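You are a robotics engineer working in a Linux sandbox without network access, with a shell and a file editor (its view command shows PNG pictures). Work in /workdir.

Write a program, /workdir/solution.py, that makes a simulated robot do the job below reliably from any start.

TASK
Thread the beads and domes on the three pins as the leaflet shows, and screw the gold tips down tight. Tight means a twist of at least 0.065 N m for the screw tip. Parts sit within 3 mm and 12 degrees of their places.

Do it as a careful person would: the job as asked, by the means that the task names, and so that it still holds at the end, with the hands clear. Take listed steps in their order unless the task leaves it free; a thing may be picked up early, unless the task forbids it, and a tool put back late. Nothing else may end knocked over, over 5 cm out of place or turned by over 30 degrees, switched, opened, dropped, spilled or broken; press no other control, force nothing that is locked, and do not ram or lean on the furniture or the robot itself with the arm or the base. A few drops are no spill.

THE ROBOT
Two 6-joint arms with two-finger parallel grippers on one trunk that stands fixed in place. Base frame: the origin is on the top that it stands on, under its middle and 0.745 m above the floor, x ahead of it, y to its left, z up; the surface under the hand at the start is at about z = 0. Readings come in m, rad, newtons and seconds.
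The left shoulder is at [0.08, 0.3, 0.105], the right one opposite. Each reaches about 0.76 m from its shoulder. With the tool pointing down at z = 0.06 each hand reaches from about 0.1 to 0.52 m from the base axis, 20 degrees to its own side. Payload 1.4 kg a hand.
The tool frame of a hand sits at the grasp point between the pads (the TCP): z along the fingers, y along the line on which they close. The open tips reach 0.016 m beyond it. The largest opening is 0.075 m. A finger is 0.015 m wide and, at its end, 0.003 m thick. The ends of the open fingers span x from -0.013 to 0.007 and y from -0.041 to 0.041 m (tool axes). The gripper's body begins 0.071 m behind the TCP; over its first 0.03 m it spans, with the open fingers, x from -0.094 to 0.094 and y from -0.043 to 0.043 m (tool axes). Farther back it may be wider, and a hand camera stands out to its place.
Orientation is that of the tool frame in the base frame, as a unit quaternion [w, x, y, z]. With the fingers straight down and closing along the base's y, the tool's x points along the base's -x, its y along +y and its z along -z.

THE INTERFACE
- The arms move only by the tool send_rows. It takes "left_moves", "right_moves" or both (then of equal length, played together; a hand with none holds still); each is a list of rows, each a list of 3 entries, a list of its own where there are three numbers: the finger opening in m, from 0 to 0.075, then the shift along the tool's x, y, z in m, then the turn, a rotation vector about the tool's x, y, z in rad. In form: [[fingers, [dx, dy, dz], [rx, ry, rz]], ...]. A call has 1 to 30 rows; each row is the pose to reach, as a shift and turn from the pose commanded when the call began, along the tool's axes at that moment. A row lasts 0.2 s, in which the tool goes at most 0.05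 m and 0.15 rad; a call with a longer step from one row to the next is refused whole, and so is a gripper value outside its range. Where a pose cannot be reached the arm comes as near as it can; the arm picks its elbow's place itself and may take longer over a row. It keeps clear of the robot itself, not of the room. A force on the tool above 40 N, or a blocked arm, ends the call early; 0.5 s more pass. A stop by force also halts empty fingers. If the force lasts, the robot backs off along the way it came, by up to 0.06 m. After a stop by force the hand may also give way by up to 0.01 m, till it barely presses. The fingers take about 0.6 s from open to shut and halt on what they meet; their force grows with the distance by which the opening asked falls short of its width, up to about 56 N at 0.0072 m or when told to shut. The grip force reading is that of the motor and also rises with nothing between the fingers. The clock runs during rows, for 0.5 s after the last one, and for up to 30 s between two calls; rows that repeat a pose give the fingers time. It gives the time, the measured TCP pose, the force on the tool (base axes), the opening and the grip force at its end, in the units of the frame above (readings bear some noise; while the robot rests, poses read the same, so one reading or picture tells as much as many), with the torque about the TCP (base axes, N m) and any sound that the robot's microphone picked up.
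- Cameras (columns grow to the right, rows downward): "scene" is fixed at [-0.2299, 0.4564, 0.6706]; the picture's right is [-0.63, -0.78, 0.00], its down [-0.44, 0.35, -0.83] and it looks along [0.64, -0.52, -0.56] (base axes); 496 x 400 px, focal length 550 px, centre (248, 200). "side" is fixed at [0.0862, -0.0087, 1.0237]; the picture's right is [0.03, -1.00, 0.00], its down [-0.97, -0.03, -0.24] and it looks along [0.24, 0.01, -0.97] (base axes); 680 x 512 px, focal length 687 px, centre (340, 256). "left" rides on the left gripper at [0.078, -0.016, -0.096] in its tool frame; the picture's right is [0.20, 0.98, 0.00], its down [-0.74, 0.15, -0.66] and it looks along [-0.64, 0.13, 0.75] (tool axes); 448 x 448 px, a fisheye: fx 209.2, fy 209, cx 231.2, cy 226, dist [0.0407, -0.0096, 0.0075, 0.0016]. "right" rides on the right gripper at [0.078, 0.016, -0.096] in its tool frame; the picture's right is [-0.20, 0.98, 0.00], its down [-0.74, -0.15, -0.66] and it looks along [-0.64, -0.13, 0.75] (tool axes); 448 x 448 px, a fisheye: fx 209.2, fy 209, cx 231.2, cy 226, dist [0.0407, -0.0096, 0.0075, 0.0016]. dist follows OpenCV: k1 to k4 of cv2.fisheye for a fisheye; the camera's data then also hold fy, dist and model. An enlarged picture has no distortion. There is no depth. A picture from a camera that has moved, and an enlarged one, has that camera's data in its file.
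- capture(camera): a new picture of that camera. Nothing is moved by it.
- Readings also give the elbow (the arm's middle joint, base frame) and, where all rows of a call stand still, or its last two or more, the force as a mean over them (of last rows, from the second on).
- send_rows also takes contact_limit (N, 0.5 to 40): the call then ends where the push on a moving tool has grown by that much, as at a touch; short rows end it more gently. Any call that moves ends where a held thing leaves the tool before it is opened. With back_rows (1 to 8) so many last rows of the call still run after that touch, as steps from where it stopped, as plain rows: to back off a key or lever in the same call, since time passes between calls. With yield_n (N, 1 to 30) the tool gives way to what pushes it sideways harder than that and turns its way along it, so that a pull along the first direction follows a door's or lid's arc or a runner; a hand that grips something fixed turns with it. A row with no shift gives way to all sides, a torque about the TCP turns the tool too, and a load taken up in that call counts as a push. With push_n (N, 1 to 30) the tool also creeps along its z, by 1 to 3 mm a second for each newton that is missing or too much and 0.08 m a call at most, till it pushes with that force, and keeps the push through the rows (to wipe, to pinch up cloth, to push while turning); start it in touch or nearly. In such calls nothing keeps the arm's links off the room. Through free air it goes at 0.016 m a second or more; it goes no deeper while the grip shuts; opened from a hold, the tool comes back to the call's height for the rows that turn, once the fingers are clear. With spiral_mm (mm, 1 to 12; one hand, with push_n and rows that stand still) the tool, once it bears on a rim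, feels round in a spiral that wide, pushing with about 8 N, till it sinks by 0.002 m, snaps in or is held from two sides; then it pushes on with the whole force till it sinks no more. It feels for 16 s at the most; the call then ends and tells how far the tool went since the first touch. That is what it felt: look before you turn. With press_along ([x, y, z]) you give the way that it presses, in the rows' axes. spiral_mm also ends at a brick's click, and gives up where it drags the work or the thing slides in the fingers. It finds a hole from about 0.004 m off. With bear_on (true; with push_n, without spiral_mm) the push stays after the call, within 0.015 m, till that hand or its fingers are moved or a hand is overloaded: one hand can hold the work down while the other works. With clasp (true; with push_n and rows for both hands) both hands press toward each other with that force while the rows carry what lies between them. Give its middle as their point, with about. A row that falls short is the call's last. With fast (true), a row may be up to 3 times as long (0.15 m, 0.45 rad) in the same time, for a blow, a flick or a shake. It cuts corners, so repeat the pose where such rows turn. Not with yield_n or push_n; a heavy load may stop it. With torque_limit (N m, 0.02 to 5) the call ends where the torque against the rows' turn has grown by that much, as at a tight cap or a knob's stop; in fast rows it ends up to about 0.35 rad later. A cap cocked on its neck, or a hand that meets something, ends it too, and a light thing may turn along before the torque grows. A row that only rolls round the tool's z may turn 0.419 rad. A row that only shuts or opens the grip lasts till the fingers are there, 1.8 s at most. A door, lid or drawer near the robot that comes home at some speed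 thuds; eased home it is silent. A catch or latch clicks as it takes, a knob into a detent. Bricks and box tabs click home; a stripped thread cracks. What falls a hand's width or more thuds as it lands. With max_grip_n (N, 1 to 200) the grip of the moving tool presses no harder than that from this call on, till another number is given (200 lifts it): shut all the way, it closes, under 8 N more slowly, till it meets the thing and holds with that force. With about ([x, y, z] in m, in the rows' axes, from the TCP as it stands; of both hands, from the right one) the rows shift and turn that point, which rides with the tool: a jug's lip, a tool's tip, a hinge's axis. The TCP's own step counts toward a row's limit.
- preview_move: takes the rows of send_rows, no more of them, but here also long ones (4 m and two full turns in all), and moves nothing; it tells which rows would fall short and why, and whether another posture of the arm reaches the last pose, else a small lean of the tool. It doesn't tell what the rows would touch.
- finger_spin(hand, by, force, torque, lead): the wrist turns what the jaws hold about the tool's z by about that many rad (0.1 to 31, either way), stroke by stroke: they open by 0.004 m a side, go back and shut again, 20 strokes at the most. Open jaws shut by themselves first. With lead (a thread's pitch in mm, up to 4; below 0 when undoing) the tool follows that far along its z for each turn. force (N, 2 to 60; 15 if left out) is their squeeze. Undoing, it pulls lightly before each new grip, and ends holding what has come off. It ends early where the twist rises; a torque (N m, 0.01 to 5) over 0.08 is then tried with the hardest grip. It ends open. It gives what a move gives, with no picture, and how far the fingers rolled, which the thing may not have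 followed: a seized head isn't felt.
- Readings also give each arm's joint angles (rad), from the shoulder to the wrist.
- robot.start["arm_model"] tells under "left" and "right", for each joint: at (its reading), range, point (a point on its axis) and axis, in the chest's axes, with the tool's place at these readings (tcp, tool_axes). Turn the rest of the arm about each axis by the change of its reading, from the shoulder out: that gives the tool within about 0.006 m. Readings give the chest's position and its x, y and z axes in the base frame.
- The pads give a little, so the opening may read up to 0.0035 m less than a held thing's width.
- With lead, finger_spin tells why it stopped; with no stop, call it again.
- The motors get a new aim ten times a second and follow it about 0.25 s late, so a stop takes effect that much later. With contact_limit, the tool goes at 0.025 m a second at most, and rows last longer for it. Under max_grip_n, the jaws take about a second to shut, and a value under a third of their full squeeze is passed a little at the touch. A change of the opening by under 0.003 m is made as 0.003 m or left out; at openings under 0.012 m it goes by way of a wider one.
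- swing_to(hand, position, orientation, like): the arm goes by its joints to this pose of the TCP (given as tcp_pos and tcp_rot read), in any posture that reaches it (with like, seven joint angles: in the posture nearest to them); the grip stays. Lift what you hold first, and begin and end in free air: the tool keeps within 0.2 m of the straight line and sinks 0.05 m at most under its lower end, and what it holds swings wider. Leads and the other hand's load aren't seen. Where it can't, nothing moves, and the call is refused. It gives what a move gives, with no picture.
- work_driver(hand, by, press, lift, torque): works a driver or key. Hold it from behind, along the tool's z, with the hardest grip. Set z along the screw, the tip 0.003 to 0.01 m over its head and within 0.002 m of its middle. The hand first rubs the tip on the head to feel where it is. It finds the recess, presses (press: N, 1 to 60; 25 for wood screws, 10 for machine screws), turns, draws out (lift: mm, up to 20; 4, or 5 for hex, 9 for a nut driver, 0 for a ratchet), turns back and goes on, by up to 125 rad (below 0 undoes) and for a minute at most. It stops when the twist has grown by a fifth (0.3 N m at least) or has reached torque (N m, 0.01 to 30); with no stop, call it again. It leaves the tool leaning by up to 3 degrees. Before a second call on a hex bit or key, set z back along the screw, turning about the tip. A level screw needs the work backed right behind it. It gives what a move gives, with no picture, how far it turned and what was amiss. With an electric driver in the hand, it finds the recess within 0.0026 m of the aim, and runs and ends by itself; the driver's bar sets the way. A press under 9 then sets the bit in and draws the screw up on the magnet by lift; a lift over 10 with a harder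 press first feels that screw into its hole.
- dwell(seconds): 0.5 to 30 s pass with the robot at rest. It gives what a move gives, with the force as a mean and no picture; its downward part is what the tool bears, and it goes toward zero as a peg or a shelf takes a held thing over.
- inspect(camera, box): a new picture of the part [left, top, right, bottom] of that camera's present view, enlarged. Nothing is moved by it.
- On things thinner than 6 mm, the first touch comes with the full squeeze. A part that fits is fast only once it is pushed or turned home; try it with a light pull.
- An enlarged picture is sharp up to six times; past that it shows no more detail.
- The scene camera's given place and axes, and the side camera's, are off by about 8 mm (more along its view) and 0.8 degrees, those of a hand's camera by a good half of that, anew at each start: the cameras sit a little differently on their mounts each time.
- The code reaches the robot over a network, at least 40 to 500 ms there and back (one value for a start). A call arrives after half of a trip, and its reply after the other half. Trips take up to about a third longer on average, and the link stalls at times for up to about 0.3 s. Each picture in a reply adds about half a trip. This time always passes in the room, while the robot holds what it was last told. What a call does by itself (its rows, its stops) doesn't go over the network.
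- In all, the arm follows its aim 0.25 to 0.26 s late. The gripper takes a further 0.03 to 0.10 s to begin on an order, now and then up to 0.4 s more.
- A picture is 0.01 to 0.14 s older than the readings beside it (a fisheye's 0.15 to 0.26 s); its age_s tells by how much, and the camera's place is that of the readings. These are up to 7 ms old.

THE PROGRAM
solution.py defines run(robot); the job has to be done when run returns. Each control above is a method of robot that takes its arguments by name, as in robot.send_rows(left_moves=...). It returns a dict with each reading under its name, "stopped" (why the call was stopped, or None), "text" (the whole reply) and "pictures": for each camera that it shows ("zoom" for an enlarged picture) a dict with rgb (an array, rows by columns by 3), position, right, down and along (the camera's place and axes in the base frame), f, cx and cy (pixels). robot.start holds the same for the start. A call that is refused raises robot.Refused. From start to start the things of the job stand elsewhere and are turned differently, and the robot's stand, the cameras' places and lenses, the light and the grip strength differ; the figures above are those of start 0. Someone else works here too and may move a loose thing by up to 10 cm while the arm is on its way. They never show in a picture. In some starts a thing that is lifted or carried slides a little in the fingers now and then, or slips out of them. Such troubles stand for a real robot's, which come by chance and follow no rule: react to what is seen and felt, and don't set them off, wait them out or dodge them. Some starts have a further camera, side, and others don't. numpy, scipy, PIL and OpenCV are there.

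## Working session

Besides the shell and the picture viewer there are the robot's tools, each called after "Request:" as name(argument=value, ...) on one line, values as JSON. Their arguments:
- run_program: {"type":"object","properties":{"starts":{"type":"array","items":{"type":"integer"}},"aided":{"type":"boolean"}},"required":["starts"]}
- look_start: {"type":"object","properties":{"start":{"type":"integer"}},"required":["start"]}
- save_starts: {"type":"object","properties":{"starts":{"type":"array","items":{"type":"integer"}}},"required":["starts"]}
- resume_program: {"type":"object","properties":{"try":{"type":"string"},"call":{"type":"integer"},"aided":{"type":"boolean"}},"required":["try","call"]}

Start 0 reads:
time_s: 0.0
left_tcp_pos: [0.3971, 0.2936, 0.1189]
left_tcp_rot: [-0.004, -0.001, 1.0, -0.006]
left_wrist_force: [-0.8, -0.6, -0.3]
left_wrist_torque: [0.01, 0.0, 0.02]
left_grip_width: 0.075
left_finger_force: 0.1
left_joint angles: [0.01, 0.433, 0.0, 1.321, 1.395, 1.559, 0.012]
left_elbow: [0.191, 0.2991, 0.3451]
right_tcp_pos: [0.3971, -0.2936, 0.1248]
right_tcp_rot: [-0.007, 0.002, 1.0, 0.007]
right_wrist_force: [0.3, 1.0, 0.3]
right_wrist_torque: [0.01, -0.02, -0.02]
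right_grip_width: 0.075
right_finger_force: 0.0
right_joint angles: [0.01, 0.442, 0.0, 1.286, 1.428, 1.557, 0.014]
right_elbow: [0.1932, -0.2989, 0.344]
chest position: [-0.0001, -0.0001, 0.1049]
chest axes: [[1.0, 0.0, 0.0], [0.0, 1.0, 0.0], [0.0, 0.0, 1.0]]
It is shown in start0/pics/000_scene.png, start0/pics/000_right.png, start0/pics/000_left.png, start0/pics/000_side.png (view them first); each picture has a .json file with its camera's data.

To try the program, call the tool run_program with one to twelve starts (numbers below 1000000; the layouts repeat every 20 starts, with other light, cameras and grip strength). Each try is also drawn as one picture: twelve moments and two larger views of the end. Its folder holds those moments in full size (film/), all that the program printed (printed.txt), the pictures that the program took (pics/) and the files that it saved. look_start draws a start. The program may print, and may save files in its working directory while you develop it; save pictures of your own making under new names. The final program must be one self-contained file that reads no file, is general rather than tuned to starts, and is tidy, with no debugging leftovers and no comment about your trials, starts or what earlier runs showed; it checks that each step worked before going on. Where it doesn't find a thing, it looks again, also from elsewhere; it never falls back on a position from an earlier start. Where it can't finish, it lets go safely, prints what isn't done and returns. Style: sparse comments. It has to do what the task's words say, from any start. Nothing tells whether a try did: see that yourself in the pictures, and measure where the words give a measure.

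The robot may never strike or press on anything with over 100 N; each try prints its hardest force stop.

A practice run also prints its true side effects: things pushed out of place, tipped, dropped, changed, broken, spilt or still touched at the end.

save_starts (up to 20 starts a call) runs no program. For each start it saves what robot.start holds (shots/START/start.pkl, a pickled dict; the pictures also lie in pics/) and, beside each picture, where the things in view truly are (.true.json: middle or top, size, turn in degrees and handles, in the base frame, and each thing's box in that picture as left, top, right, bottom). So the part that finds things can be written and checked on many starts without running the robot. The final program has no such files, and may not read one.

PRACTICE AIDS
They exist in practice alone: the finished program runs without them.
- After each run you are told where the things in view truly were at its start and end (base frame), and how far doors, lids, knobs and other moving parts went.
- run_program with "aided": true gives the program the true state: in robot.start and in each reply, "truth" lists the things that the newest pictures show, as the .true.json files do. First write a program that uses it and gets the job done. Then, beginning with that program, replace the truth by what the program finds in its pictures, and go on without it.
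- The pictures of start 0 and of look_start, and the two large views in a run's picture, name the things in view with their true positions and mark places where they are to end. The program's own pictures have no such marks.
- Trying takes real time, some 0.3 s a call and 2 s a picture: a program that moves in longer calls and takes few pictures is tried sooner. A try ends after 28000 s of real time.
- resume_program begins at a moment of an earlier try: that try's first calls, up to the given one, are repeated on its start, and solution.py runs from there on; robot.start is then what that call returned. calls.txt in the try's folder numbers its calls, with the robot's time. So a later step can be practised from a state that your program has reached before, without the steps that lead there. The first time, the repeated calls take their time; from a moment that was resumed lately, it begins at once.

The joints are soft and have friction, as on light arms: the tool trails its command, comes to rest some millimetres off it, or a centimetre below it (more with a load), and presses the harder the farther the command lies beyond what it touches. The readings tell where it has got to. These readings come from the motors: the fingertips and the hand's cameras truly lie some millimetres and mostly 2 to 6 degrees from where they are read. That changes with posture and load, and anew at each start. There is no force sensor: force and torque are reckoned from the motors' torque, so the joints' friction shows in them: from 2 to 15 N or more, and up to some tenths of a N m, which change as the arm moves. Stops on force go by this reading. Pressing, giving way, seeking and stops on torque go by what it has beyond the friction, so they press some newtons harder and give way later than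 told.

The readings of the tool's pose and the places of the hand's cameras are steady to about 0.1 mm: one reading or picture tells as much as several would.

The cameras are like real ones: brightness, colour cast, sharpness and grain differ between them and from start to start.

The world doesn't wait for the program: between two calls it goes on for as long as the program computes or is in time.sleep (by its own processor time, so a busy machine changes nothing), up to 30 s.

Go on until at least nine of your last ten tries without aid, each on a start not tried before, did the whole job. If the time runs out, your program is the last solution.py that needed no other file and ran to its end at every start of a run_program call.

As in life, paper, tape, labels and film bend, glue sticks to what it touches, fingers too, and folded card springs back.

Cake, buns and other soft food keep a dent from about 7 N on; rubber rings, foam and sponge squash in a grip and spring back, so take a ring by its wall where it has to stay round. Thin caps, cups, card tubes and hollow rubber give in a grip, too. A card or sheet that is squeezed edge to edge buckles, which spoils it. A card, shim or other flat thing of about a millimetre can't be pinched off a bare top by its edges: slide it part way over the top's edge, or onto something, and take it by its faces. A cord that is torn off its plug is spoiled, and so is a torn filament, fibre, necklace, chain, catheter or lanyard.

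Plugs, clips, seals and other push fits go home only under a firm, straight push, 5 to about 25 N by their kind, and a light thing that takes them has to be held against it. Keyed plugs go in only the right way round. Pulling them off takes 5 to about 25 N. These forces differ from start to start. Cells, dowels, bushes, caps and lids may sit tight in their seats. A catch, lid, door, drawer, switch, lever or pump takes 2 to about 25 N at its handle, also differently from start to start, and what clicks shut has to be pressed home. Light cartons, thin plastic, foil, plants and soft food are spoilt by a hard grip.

```bash
cd /workdir; ls -laR . | head -50; cat start0/pics/*.json; nproc; free -g
```

```text
.:
total 16
drwxr-xr-x  4 agent agent 4096 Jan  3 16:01 .
drwxr-xr-x 22 root  root  4096 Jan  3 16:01 ..
drwxr-xr-x  2 agent agent 4096 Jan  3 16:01 pics
drwxr-xr-x  3 agent agent 4096 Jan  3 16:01 start0

./pics:
total 8
drwxr-xr-x 2 agent agent 4096 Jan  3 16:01 .
drwxr-xr-x 4 agent agent 4096 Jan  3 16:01 ..

./start0:
total 12
drwxr-xr-x 3 agent agent 4096 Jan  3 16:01 .
drwxr-xr-x 4 agent agent 4096 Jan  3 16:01 ..
drwxr-xr-x 2 agent agent 4096 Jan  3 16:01 pics

./start0/pics:
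total 1372
drwxr-xr-x 2 agent agent   4096 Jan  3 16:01 .
drwxr-xr-x 3 agent agent   4096 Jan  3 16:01 ..
-rw-r--r-- 1 agent agent    274 Jan  1  1970 000_left.json
-rw-r--r-- 1 agent agent 250886 Jan  1  1970 000_left.png
-rw-r--r-- 1 agent agent    274 Jan  1  1970 000_right.json
-rw-r--r-- 1 agent agent 268922 Jan  1  1970 000_right.png
-rw-r--r-- 1 agent agent    199 Jan  1  1970 000_scene.json
-rw-r--r-- 1 agent agent 343171 Jan  1  1970 000_scene.png
-rw-r--r-- 1 agent agent    197 Jan  1  1970 000_side.json
-rw-r--r-- 1 agent agent 508035 Jan  1  1970 000_side.png
{"position": [0.3185, 0.2787, 0.2167], "right": [-0.2036, 0.979, -0.0098], "down": [0.7424, 0.1609, 0.6503], "along": [0.6383, 0.1252, -0.7596], "f": 209.2, "cx": 231.2, "cy": 226.0, "fy": 209.0, "dist": [0.0407, -0.0096, 0.0075, 0.0016], "model": "fisheye", "age_s": 0.225}{"position": [0.3191, -0.2781, 0.2232], "right": [0.208, 0.9781, 0.0111], "down": [0.7463, -0.166, 0.6447], "along": [0.6323, -0.1259, -0.7645], "f": 209.2, "cx": 231.2, "cy": 226.0, "fy": 209.0, "dist": [0.0407, -0.0096, 0.0075, 0.0016], "model": "fisheye", "age_s": 0.185}{"position": [-0.2299, 0.4564, 0.6706], "right": [-0.6297, -0.7768, 0.0], "down": [-0.4375, 0.3546, -0.8264], "along": [0.642, -0.5204, -0.5631], "f": 549.5, "cx": 248.0, "cy": 200.0, "age_s": 0.081}{"position": [0.0862, -0.0087, 1.0237], "right": [0.0265, -0.9996, 0.0], "down": [-0.97, -0.0257, -0.2416], "along": [0.2416, 0.0064, -0.9704], "f": 686.8, "cx": 340.0, "cy": 256.0, "age_s": 0.056}2
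               total        used        free      shared  buff/cache   available
Mem:               3           0           3           0           0           3
Swap:              0           0           0
```

View /workdir/start0/pics/000_scene.png

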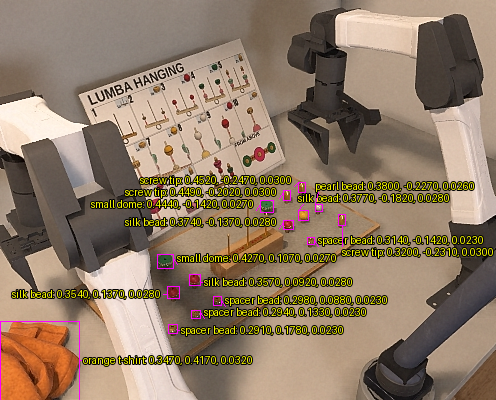

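View /workdir/start0/pics/000_side.png

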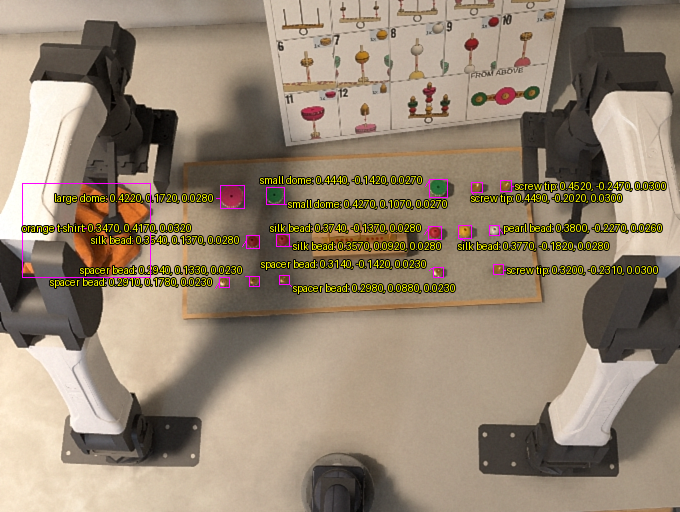

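View /workdir/start0/pics/000_left.png

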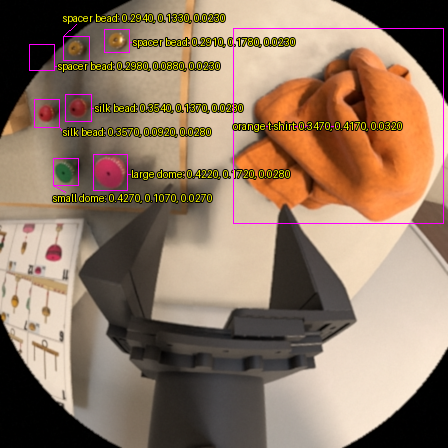

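View /workdir/start0/pics/000_right.png

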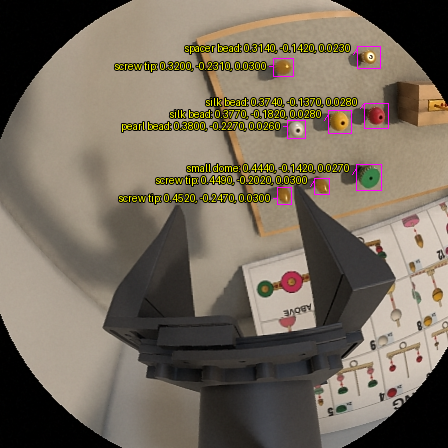

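Request:
save_starts(starts=[0,1,2,3,4,5,6,7,8,9,10,11,12,13,14,15,16,17,18,19])

```text
shots/0: start.pkl, pics/000_scene.true.json, pics/000_right.true.json, pics/000_left.true.json, pics/000_side.true.json
shots/1: start.pkl, pics/000_scene.true.json, pics/000_right.true.json, pics/000_left.true.json, pics/000_side.true.json
shots/2: start.pkl, pics/000_scene.true.json, pics/000_right.true.json, pics/000_left.true.json, pics/000_side.true.json
shots/3: start.pkl, pics/000_scene.true.json, pics/000_right.true.json, pics/000_left.true.json, pics/000_side.true.json
shots/4: start.pkl, pics/000_scene.true.json, pics/000_right.true.json, pics/000_left.true.json, pics/000_side.true.json
shots/5: start.pkl, pics/000_scene.true.json, pics/000_right.true.json, pics/000_left.true.json, pics/000_side.true.json
shots/6: start.pkl, pics/000_scene.true.json, pics/000_right.true.json, pics/000_left.true.json, pics/000_side.true.json
shots/7: start.pkl, pics/000_scene.true.json, pics/000_right.true.json, pics/000_left.true.json, pics/000_side.true.json
shots/8: start.pkl, pics/000_scene.true.json, pics/000_right.true.json, pics/000_left.true.json, pics/000_side.true.json
shots/9: start.pkl, pics/000_scene.true.json, pics/000_right.true.json, pics/000_left.true.json, pics/000_side.true.json
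shots/10: start.pkl, pics/000_scene.true.json, pics/000_right.true.json, pics/000_left.true.json, pics/000_side.true.json
shots/11: start.pkl, pics/000_scene.true.json, pics/000_right.true.json, pics/000_left.true.json, pics/000_side.true.json
shots/12: start.pkl, pics/000_scene.true.json, pics/000_right.true.json, pics/000_left.true.json, pics/000_side.true.json
shots/13: start.pkl, pics/000_scene.true.json, pics/000_right.true.json, pics/000_left.true.json, pics/000_side.true.json
shots/14: start.pkl, pics/000_scene.true.json, pics/000_right.true.json, pics/000_left.true.json, pics/000_side.true.json
shots/15: start.pkl, pics/000_scene.true.json, pics/000_right.true.json, pics/000_left.true.json, pics/000_side.true.json
shots/16: start.pkl, pics/000_scene.true.json, pics/000_right.true.json, pics/000_left.true.json, pics/000_side.true.json
shots/17: start.pkl, pics/000_scene.true.json, pics/000_right.true.json, pics/000_left.true.json, pics/000_side.true.json
shots/18: start.pkl, pics/000_scene.true.json, pics/000_right.true.json, pics/000_left.true.json, pics/000_side.true.json
shots/19: start.pkl, pics/000_scene.true.json, pics/000_right.true.json, pics/000_left.true.json, pics/000_side.true.json
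```

Request:
look_start(start=1)

```text
time_s: 0.0
left_tcp_pos: [0.3979, 0.2935, 0.1095]
left_tcp_rot: [-0.003, -0.002, 1.0, -0.007]
left_wrist_force: [-0.8, -0.8, 1.3]
left_wrist_torque: [0.0, 0.0, 0.04]
left_grip_width: 0.075
left_finger_force: 0.0
left_joint angles: [0.01, 0.433, 0.0, 1.36, 1.354, 1.557, 0.014]
left_elbow: [0.1911, 0.2989, 0.345]
right_tcp_pos: [0.3978, -0.2932, 0.1277]
right_tcp_rot: [-0.001, 0.002, 1.0, 0.006]
right_wrist_force: [0.1, 0.3, -0.5]
right_wrist_torque: [0.02, 0.02, 0.03]
right_grip_width: 0.075
right_finger_force: 0.0
right_joint angles: [0.012, 0.433, 0.0, 1.285, 1.424, 1.559, 0.016]
right_elbow: [0.191, -0.2979, 0.3449]
chest position: [0.0, -0.0, 0.1048]
chest axes: [[1.0, 0.0, 0.0], [0.0, 1.0, 0.0], [0.0, 0.0, 1.0]]
pictures: runs/002_start1/pics/000_scene.png, runs/002_start1/pics/000_right.png, runs/002_start1/pics/000_left.png, runs/002_start1/pics/000_side.png
```

```bash
cd /workdir; ls shots/0/pics; cat shots/0/pics/000_side.true.json; echo; python3 -c "
import pickle
d=pickle.load(open('shots/0/start.pkl','rb'))
for k,v in d.items():
    if k=='pictures':
        for c,p in v.items(): print(c,{a:(b.shape if a=='rgb' else b) for a,b in p.items()})
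    else: print(k,v)
"; python3 -c "import cv2,scipy,numpy,sys;print(cv2.__version__,scipy.__version__,numpy.__version__,sys.version)"; pip list 2>/dev/null
```

```text
000_left.json
000_left.png
000_left.true.json
000_right.json
000_right.png
000_right.true.json
000_scene.json
000_scene.png
000_scene.true.json
000_side.json
000_side.png
000_side.true.json
{"time_s": 0.0, "things": [{"name": "spacer bead", "centre": [0.298, 0.088, 0.023], "size": [0.013, 0.013, 0.008], "yaw": -86.0, "tilt": 0, "foot_top_z": [0.019, 0.027], "box": [279, 275, 289, 284]}, {"name": "silk bead", "centre": [0.357, 0.092, 0.028], "size": [0.019, 0.018, 0.017], "yaw": -86.0, "tilt": 0, "foot_top_z": [0.019, 0.036], "box": [276, 234, 289, 246]}, {"name": "small dome", "centre": [0.427, 0.107, 0.027], "size": [0.026, 0.026, 0.016], "yaw": -86.0, "tilt": 0, "foot_top_z": [0.019, 0.035], "box": [266, 187, 284, 204]}, {"name": "spacer bead", "centre": [0.294, 0.133, 0.023], "size": [0.013, 0.013, 0.008], "yaw": -86.0, "tilt": 0, "foot_top_z": [0.019, 0.027], "box": [249, 276, 259, 286]}, {"name": "silk bead", "centre": [0.354, 0.137, 0.028], "size": [0.019, 0.018, 0.017], "yaw": -86.0, "tilt": 0, "foot_top_z": [0.019, 0.036], "box": [246, 235, 259, 248]}, {"name": "small dome", "centre": [0.444, -0.142, 0.027], "size": [0.026, 0.026, 0.016], "yaw": -86.0, "tilt": 0, "foot_top_z": [0.019, 0.035], "box": [429, 179, 447, 197]}, {"name": "spacer bead", "centre": [0.291, 0.178, 0.023], "size": [0.013, 0.013, 0.008], "yaw": -86.0, "tilt": 0, "foot_top_z": [0.019, 0.027], "box": [219, 277, 229, 287]}, {"name": "silk bead", "centre": [0.377, -0.182, 0.028], "size": [0.019, 0.018, 0.017], "yaw": -86.0, "tilt": 0, "foot_top_z": [0.019, 0.036], "box": [458, 225, 471, 238]}, {"name": "pearl bead", "centre": [0.38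, -0.227, 0.026], "size": [0.015, 0.015, 0.013], "yaw": -86.0, "tilt": 0, "foot_top_z": [0.019, 0.032], "box": [489, 225, 499, 235]}, {"name": "silk bead", "centre": [0.374, -0.137, 0.028], "size": [0.019, 0.018, 0.017], "yaw": -86.0, "tilt": 0, "foot_top_z": [0.019, 0.036], "box": [428, 226, 441, 239]}, {"name": "spacer bead", "centre": [0.314, -0.142, 0.023], "size": [0.013, 0.013, 0.008], "yaw": -86.0, "tilt": 0, "foot_top_z": [0.019, 0.027], "box": [433, 267, 443, 277]}, {"name": "large dome", "centre": [0.422, 0.172, 0.028], "size": [0.034, 0.033, 0.019], "yaw": -86.0, "tilt": 0, "foot_top_z": [0.019, 0.038], "box": [220, 185, 244, 208]}, {"name": "screw tip", "centre": [0.449, -0.202, 0.03], "size": [0.013, 0.013, 0.022], "yaw": -86.0, "tilt": 0, "foot_top_z": [0.019, 0.041], "box": [471, 182, 482, 192]}, {"name": "screw tip", "centre": [0.452, -0.247, 0.03], "size": [0.013, 0.013, 0.022], "yaw": -86.0, "tilt": 0, "foot_top_z": [0.019, 0.041], "box": [500, 180, 511, 191]}, {"name": "screw tip", "centre": [0.32, -0.231, 0.03], "size": [0.013, 0.013, 0.022], "yaw": -86.0, "tilt": 0, "foot_top_z": [0.019, 0.041], "box": [493, 264, 503, 274]}, {"name": "orange t-shirt", "centre": [0.347, 0.417, 0.032], "corners": [[0.243, 0.46, 0.004], [0.403, 0.302, 0.008], [0.449, 0.379, 0.002], [0.27, 0.511, 0.004]], "top_z": 0.111, "own_corners": [[0.269, 0.407, 0.001], [0.34, 0.42, 0.001], [0.403, 0.322, 0.001], [0.287, 0.489, 0.001]], "lies_open": 0.2, "neck": [0.433, 0.4, 0.005], "box": [22, 183, 150, 277]}]}
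stopped None
text time_s: 0.0
left_tcp_pos: [0.3971, 0.2936, 0.1189]
left_tcp_rot: [-0.004, -0.001, 1.0, -0.006]
left_wrist_force: [-0.8, -0.6, -0.3]
left_wrist_torque: [0.01, 0.0, 0.02]
left_grip_width: 0.075
left_finger_force: 0.1
left_joint angles: [0.01, 0.433, 0.0, 1.321, 1.395, 1.559, 0.012]
left_elbow: [0.191, 0.2991, 0.3451]
right_tcp_pos: [0.3971, -0.2936, 0.1248]
right_tcp_rot: [-0.007, 0.002, 1.0, 0.007]
right_wrist_force: [0.3, 1.0, 0.3]
right_wrist_torque: [0.01, -0.02, -0.02]
right_grip_width: 0.075
right_finger_force: 0.0
right_joint angles: [0.01, 0.442, 0.0, 1.286, 1.428, 1.557, 0.014]
right_elbow: [0.1932, -0.2989, 0.344]
chest position: [-0.0001, -0.0001, 0.1049]
chest axes: [[1.0, 0.0, 0.0], [0.0, 1.0, 0.0], [0.0, 0.0, 1.0]]
time_s 0.0
left_tcp_pos [0.3971, 0.2936, 0.1189]
left_tcp_rot [-0.004, -0.001, 1.0, -0.006]
left_wrist_force [-0.8, -0.6, -0.3]
left_wrist_torque [0.01, 0.0, 0.02]
left_grip_width 0.075
left_finger_force 0.1
left_joint angles [0.01, 0.433, 0.0, 1.321, 1.395, 1.559, 0.012]
left_elbow [0.191, 0.2991, 0.3451]
right_tcp_pos [0.3971, -0.2936, 0.1248]
right_tcp_rot [-0.007, 0.002, 1.0, 0.007]
right_wrist_force [0.3, 1.0, 0.3]
right_wrist_torque [0.01, -0.02, -0.02]
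right_grip_width 0.075
right_finger_force 0.0
right_joint angles [0.01, 0.442, 0.0, 1.286, 1.428, 1.557, 0.014]
right_elbow [0.1932, -0.2989, 0.344]
chest position [-0.0001, -0.0001, 0.1049]
chest axes [[1.0, 0.0, 0.0], [0.0, 1.0, 0.0], [0.0, 0.0, 1.0]]
scene {'position': array([-0.2299,  0.4564,  0.6706]), 'right': array([-0.6297, -0.7768,  0.    ]), 'down': array([-0.4375,  0.3546, -0.8264]), 'along': array([ 0.642 , -0.5204, -0.5631]), 'f': 549.5, 'cx': 248.0, 'cy': 200.0, 'age_s': 0.081, 'rgb': (400, 496, 3)}
right {'position': array([ 0.3191, -0.2781,  0.2232]), 'right': array([0.208 , 0.9781, 0.0111]), 'down': array([ 0.7463, -0.166 ,  0.6447]), 'along': array([ 0.6323, -0.1259, -0.7645]), 'f': 209.2, 'cx': 231.2, 'cy': 226.0, 'fy': 209.0, 'dist': array([ 0.0407, -0.0096,  0.0075,  0.0016]), 'model': 'fisheye', 'age_s': 0.185, 'rgb': (448, 448, 3)}
left {'position': array([0.3185, 0.2787, 0.2167]), 'right': array([-0.2036,  0.979 , -0.0098]), 'down': array([0.7424, 0.1609, 0.6503]), 'along': array([ 0.6383,  0.1252, -0.7596]), 'f': 209.2, 'cx': 231.2, 'cy': 226.0, 'fy': 209.0, 'dist': array([ 0.0407, -0.0096,  0.0075,  0.0016]), 'model': 'fisheye', 'age_s': 0.225, 'rgb': (448, 448, 3)}
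side {'position': array([ 0.0862, -0.0087,  1.0237]), 'right': array([ 0.0265, -0.9996,  0.    ]), 'down': array([-0.97  , -0.0257, -0.2416]), 'along': array([ 0.2416,  0.0064, -0.9704]), 'f': 686.8, 'cx': 340.0, 'cy': 256.0, 'age_s': 0.056, 'rgb': (512, 680, 3)}
arm_model {'left': {'at': [0.011, 0.43267, 0.0, 1.32139, 1.39399, 1.55858, 0.01309], 'range': [[-2.58309, 3.01942], [-1.53589, 2.05949], [0.0, 0.0], [0.03491, 3.05433], [-1.53589, 1.53589], [0.03491, 3.10669], [-2.05949, 2.05949]], 'point': [[0.06, 0.3, -0.0409], [0.08, 0.2998, 0.0], [0.08, 0.2998, 0.0], [0.1907, 0.2985, 0.2397], [0.4425, 0.2958, 0.2541], [0.4815, 0.2953, 0.1798], [0.4418, 0.2954, 0.1448]], 'axis': [[0.0, 0.0, -1.0], [0.011, 0.9999, 0.0], [0.0, 0.0, 0.0], [0.011, 0.9999, 0.0], [0.011, 0.9999, 0.0], [0.9999, -0.011, -0.0065], [0.0066, 0.0121, 0.9999]], 'slides': [False, False, False, False, False, False, False], 'tcp': [0.3969, 0.2937, 0.0141], 'tool_axes': [[-1.0, -0.002, 0.0066], [-0.0021, 0.9999, -0.0121], [-0.0066, -0.0121, -0.9999]]}, 'right': {'at': [0.01065, 0.44227, 0.0, 1.28561, 1.42716, 1.55753, 0.01414], 'range': [[-2.58309, 3.01942], [-1.53589, 2.05949], [0.0, 0.0], [0.03491, 3.05433], [-1.53589, 1.53589], [0.03491, 3.10669], [-2.05949, 2.05949]], 'point': [[0.06, -0.3, -0.0409], [0.08, -0.2998, 0.0], [0.08, -0.2998, 0.0], [0.193, -0.2986, 0.2386], [0.4443, -0.2959, 0.2595], [0.4828, -0.2955, 0.185], [0.4429, -0.2955, 0.1503]], 'axis': [[0.0, 0.0, 1.0], [-0.0106, 0.9999, 0.0], [0.0, 0.0, 0.0], [-0.0106, 0.9999, 0.0], [-0.0106, 0.9999, 0.0], [-0.9999, -0.0106, 0.0135], [-0.0137, 0.0132, -0.9998]], 'slides': [False, False, False, False, False, False, False], 'tcp': [0.3971, -0.2936, 0.0199], 'tool_axes': [[-0.9999, 0.0036, 0.0137], [0.0037, 0.9999, 0.0131], [-0.0137, 0.0132, -0.9998]]}}
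4.12.0 1.16.1 2.3.5 3.13.15 (main, Aug  5 2026, 12:25:43) [GCC 15.3.0]
```

View /workdir/shots/0/pics/000_side.png

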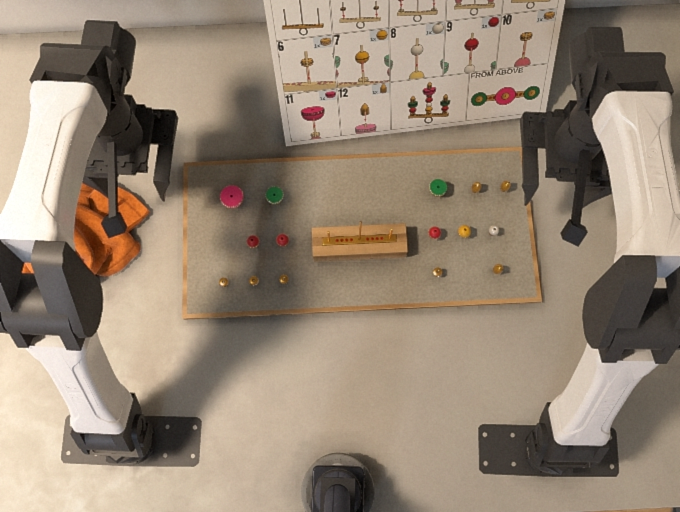

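View /workdir/runs/002_start1/pics/000_scene.png

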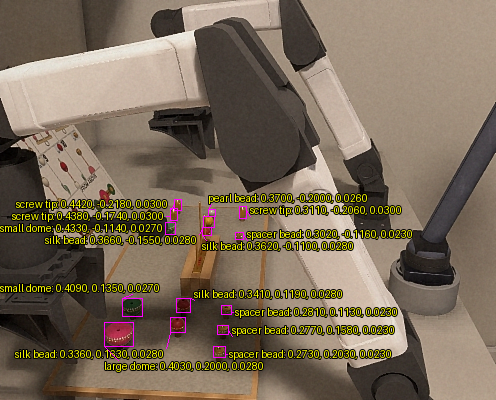

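```bash
cd /workdir; mkdir -p dev viz; cat > dev/mont.py <<'E'
import pickle,cv2,numpy as np,json,glob
for cam,sz in (('side',(510,384)),('scene',(496,400)),('left',(448,448)),('right',(448,448))):
  for h in range(2):
    ims=[]
    for s in range(h*10,h*10+10):
        d=pickle.load(open(f'shots/{s}/start.pkl','rb'))
        if cam in d: im=cv2.resize(d[cam]['rgb'][:,:,::-1],sz,interpolation=cv2.INTER_AREA)
        else: im=np.zeros((sz[1],sz[0],3),np.uint8)
        im=im.copy();cv2.putText(im,str(s),(5,25),0,0.9,(0,255,255),2); ims.append(im)
    while len(ims)%4: ims.append(ims[0]*0)
    cv2.imwrite(f'viz/m_{cam}{h}.jpg',np.vstack([np.hstack(ims[i:i+4]) for i in range(0,len(ims),4)]))
for s in range(20):
    d=pickle.load(open(f'shots/{s}/start.pkl','rb'))
    print(s,[k for k in ('scene','side','left','right') if k in d],d['scene']['position'],d['scene']['rgb'].shape,d['scene']['f'],d['left_tcp_pos'],d['right_tcp_pos'],d['left']['f'],d['left']['cx'],d['left']['cy'], d['chest position'])
E
python3 dev/mont.py
```

```text
Traceback (most recent call last):
  File "/workdir/dev/mont.py", line 14, in <module>
    print(s,[k for k in ('scene','side','left','right') if k in d],d['scene']['position'],d['scene']['rgb'].shape,d['scene']['f'],d['left_tcp_pos'],d['right_tcp_pos'],d['left']['f'],d['left']['cx'],d['left']['cy'], d['chest position'])
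                                                                   ~^^^^^^^^^
KeyError: 'scene'
```

View /workdir/viz/m_side0.jpg

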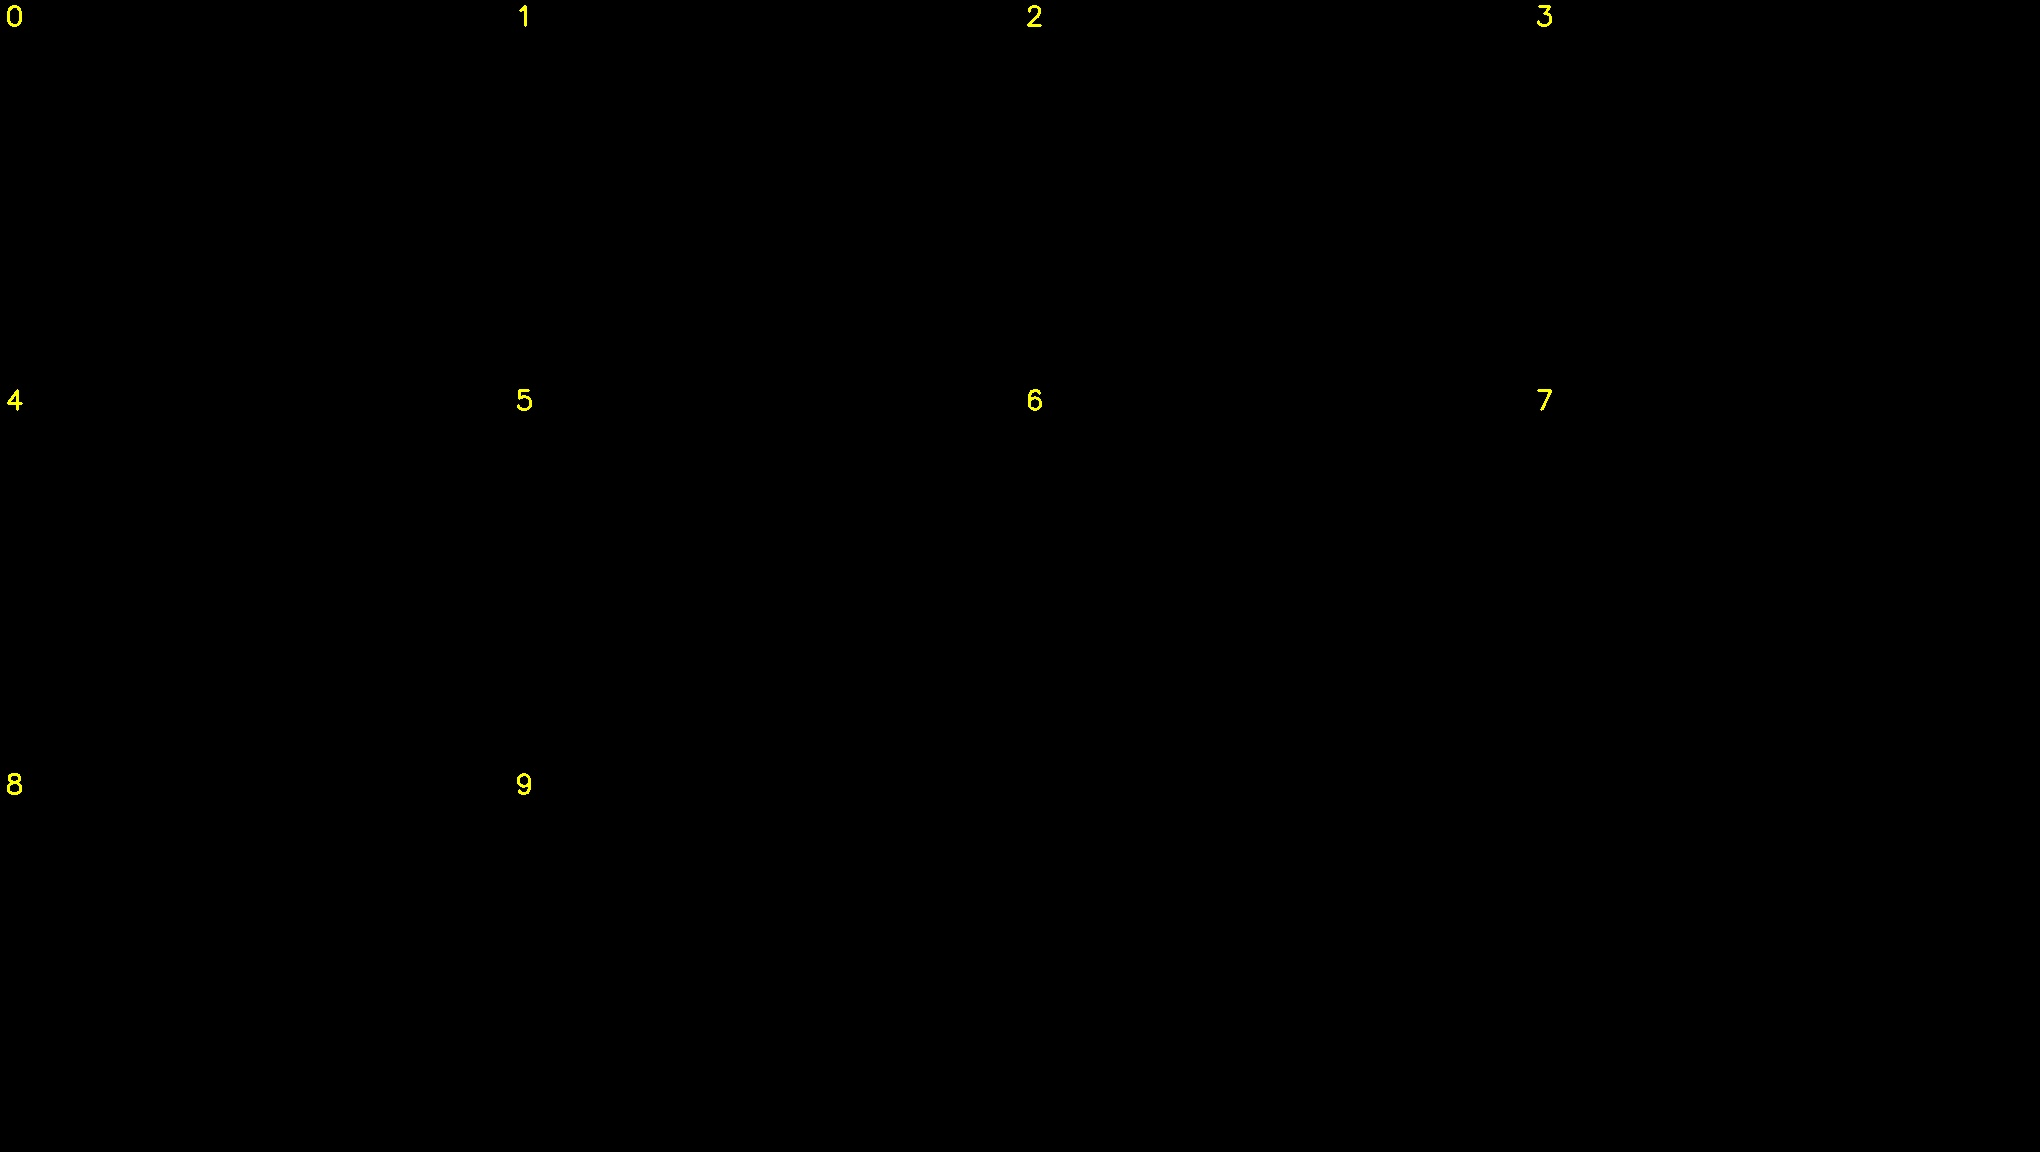

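View /workdir/viz/m_scene0.jpg

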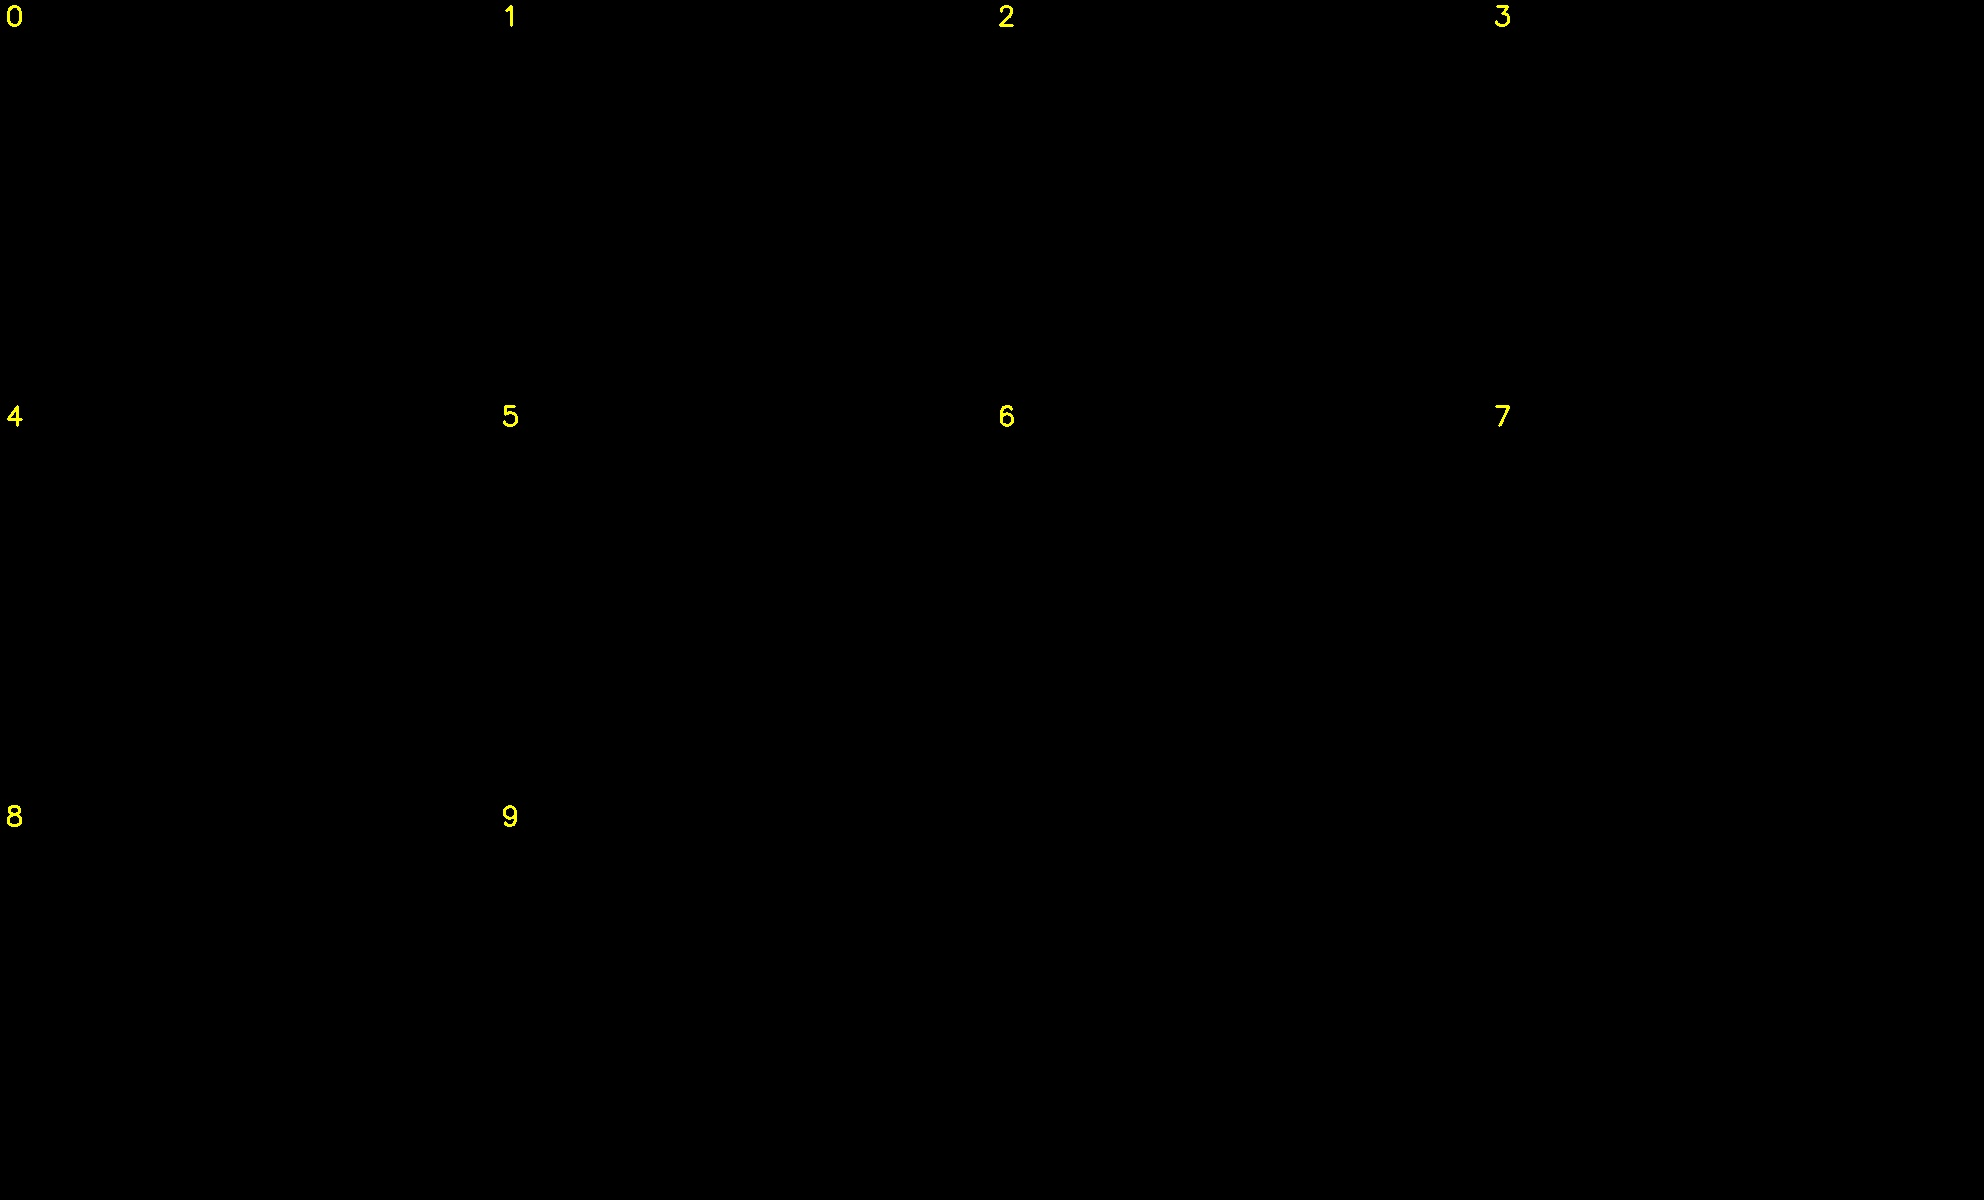

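```bash
cd /workdir; sed -i "s/d=pickle.load(open(f'shots\/{s}\/start.pkl','rb'))/d=pickle.load(open(f'shots\/{s}\/start.pkl','rb'));d.update(d['pictures'])/" dev/mont.py; python3 dev/mont.py
```

```text
0 ['scene', 'side', 'left', 'right'] [-0.2299  0.4564  0.6706] (400, 496, 3) 549.5 [0.3971, 0.2936, 0.1189] [0.3971, -0.2936, 0.1248] 209.2 231.2 226.0 [-0.0001, -0.0001, 0.1049]
1 ['scene', 'side', 'left', 'right'] [0.1507 0.7474 0.4609] (400, 496, 3) 544.8 [0.3979, 0.2935, 0.1095] [0.3978, -0.2932, 0.1277] 209.2 231.2 226.0 [0.0, -0.0, 0.1048]
2 ['scene', 'side', 'left', 'right'] [-0.0926 -0.5937  0.6295] (400, 496, 3) 539.7 [0.3974, 0.2935, 0.1174] [0.3975, -0.2942, 0.1246] 209.2 231.2 226.0 [-0.0, -0.0001, 0.105]
3 ['scene', 'side', 'left', 'right'] [-0.0238 -0.0407  0.9571] (400, 496, 3) 549.5 [0.3981, 0.2939, 0.1138] [0.3994, -0.2945, 0.1267] 209.2 231.2 226.0 [-0.0, 0.0001, 0.105]
4 ['scene', 'side', 'left', 'right'] [-0.0049 -0.047   0.9682] (400, 496, 3) 549.5 [0.3975, 0.2939, 0.1166] [0.398, -0.2929, 0.1246] 209.2 231.2 226.0 [-0.0, 0.0, 0.1051]
5 ['scene', 'side', 'left', 'right'] [-0.0611 -0.006   0.9897] (400, 496, 3) 549.5 [0.3978, 0.2934, 0.113] [0.3982, -0.294, 0.1238] 209.2 231.2 226.0 [0.0001, 0.0, 0.1048]
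6 ['scene', 'side', 'left', 'right'] [-0.0436  0.0803  0.9565] (400, 496, 3) 499.4 [0.3967, 0.2945, 0.1171] [0.398, -0.2948, 0.124] 209.2 231.2 226.0 [-0.0, 0.0002, 0.1049]
7 ['scene', 'side', 'left', 'right'] [-0.1377  0.4163  0.8601] (400, 496, 3) 549.5 [0.397, 0.2937, 0.1159] [0.3979, -0.2948, 0.1242] 209.2 231.2 226.0 [0.0, 0.0002, 0.105]
8 ['scene', 'side', 'left', 'right'] [-0.0661  0.4037  0.8688] (400, 496, 3) 549.5 [0.398, 0.2941, 0.1166] [0.3971, -0.2943, 0.1245] 209.2 231.2 226.0 [-0.0001, -0.0001, 0.1049]
9 ['scene', 'side', 'left', 'right'] [0.3714 0.7208 0.5182] (400, 496, 3) 544.8 [0.3969, 0.2932, 0.1089] [0.3974, -0.2943, 0.1233] 209.2 231.2 226.0 [-0.0, 0.0002, 0.1048]
10 ['scene', 'side', 'left', 'right'] [0.026  0.8262 0.3502] (400, 496, 3) 493.9 [0.3965, 0.2941, 0.1168] [0.3971, -0.2938, 0.1241] 209.2 231.2 226.0 [0.0001, 0.0001, 0.105]
11 ['scene', 'side', 'left', 'right'] [0.2824 0.058  1.008 ] (400, 496, 3) 500.0 [0.3945, 0.2938, 0.1236] [0.3972, -0.2936, 0.1255] 209.2 231.2 226.0 [0.0, -0.0, 0.1051]
12 ['scene', 'side', 'left', 'right'] [-0.1327  0.43    0.8142] (400, 496, 3) 539.6 [0.3968, 0.2936, 0.1171] [0.3983, -0.2939, 0.1245] 209.2 231.2 226.0 [-0.0, 0.0, 0.1048]
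13 ['scene', 'side', 'left', 'right'] [-0.2771  0.4081  0.7076] (400, 496, 3) 549.5 [0.3975, 0.2938, 0.1227] [0.3951, -0.294, 0.1274] 209.2 231.2 226.0 [0.0001, 0.0001, 0.1052]
14 ['scene', 'side', 'left', 'right'] [-0.2765  0.4007  0.7157] (400, 496, 3) 549.5 [0.397, 0.2928, 0.1079] [0.3973, -0.2936, 0.1246] 209.2 231.2 226.0 [-0.0, -0.0, 0.105]
15 ['scene', 'side', 'left', 'right'] [0.0494 0.0415 0.9992] (400, 496, 3) 511.5 [0.3973, 0.2944, 0.1159] [0.3983, -0.295, 0.1245] 209.2 231.2 226.0 [0.0, -0.0, 0.1049]
16 ['scene', 'side', 'left', 'right'] [0.0989 0.7798 0.3762] (400, 496, 3) 549.5 [0.3978, 0.2945, 0.1173] [0.3977, -0.2937, 0.1245] 209.2 231.2 226.0 [0.0001, -0.0001, 0.105]
17 ['scene', 'side', 'left', 'right'] [-0.188   0.557   0.5983] (400, 496, 3) 543.0 [0.3977, 0.2939, 0.1168] [0.3978, -0.2943, 0.1244] 209.2 231.2 226.0 [0.0, -0.0001, 0.1052]
18 ['scene', 'side', 'left', 'right'] [-0.0567  0.3476  0.8863] (400, 496, 3) 549.5 [0.3969, 0.2938, 0.117] [0.3975, -0.2946, 0.1244] 209.2 231.2 226.0 [-0.0001, 0.0002, 0.105]
19 ['scene', 'side', 'left', 'right'] [0.0405 0.729  0.3516] (400, 496, 3) 542.3 [0.3971, 0.2939, 0.1174] [0.3972, -0.2945, 0.1249] 209.2 231.2 226.0 [-0.0001, 0.0, 0.105]
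```

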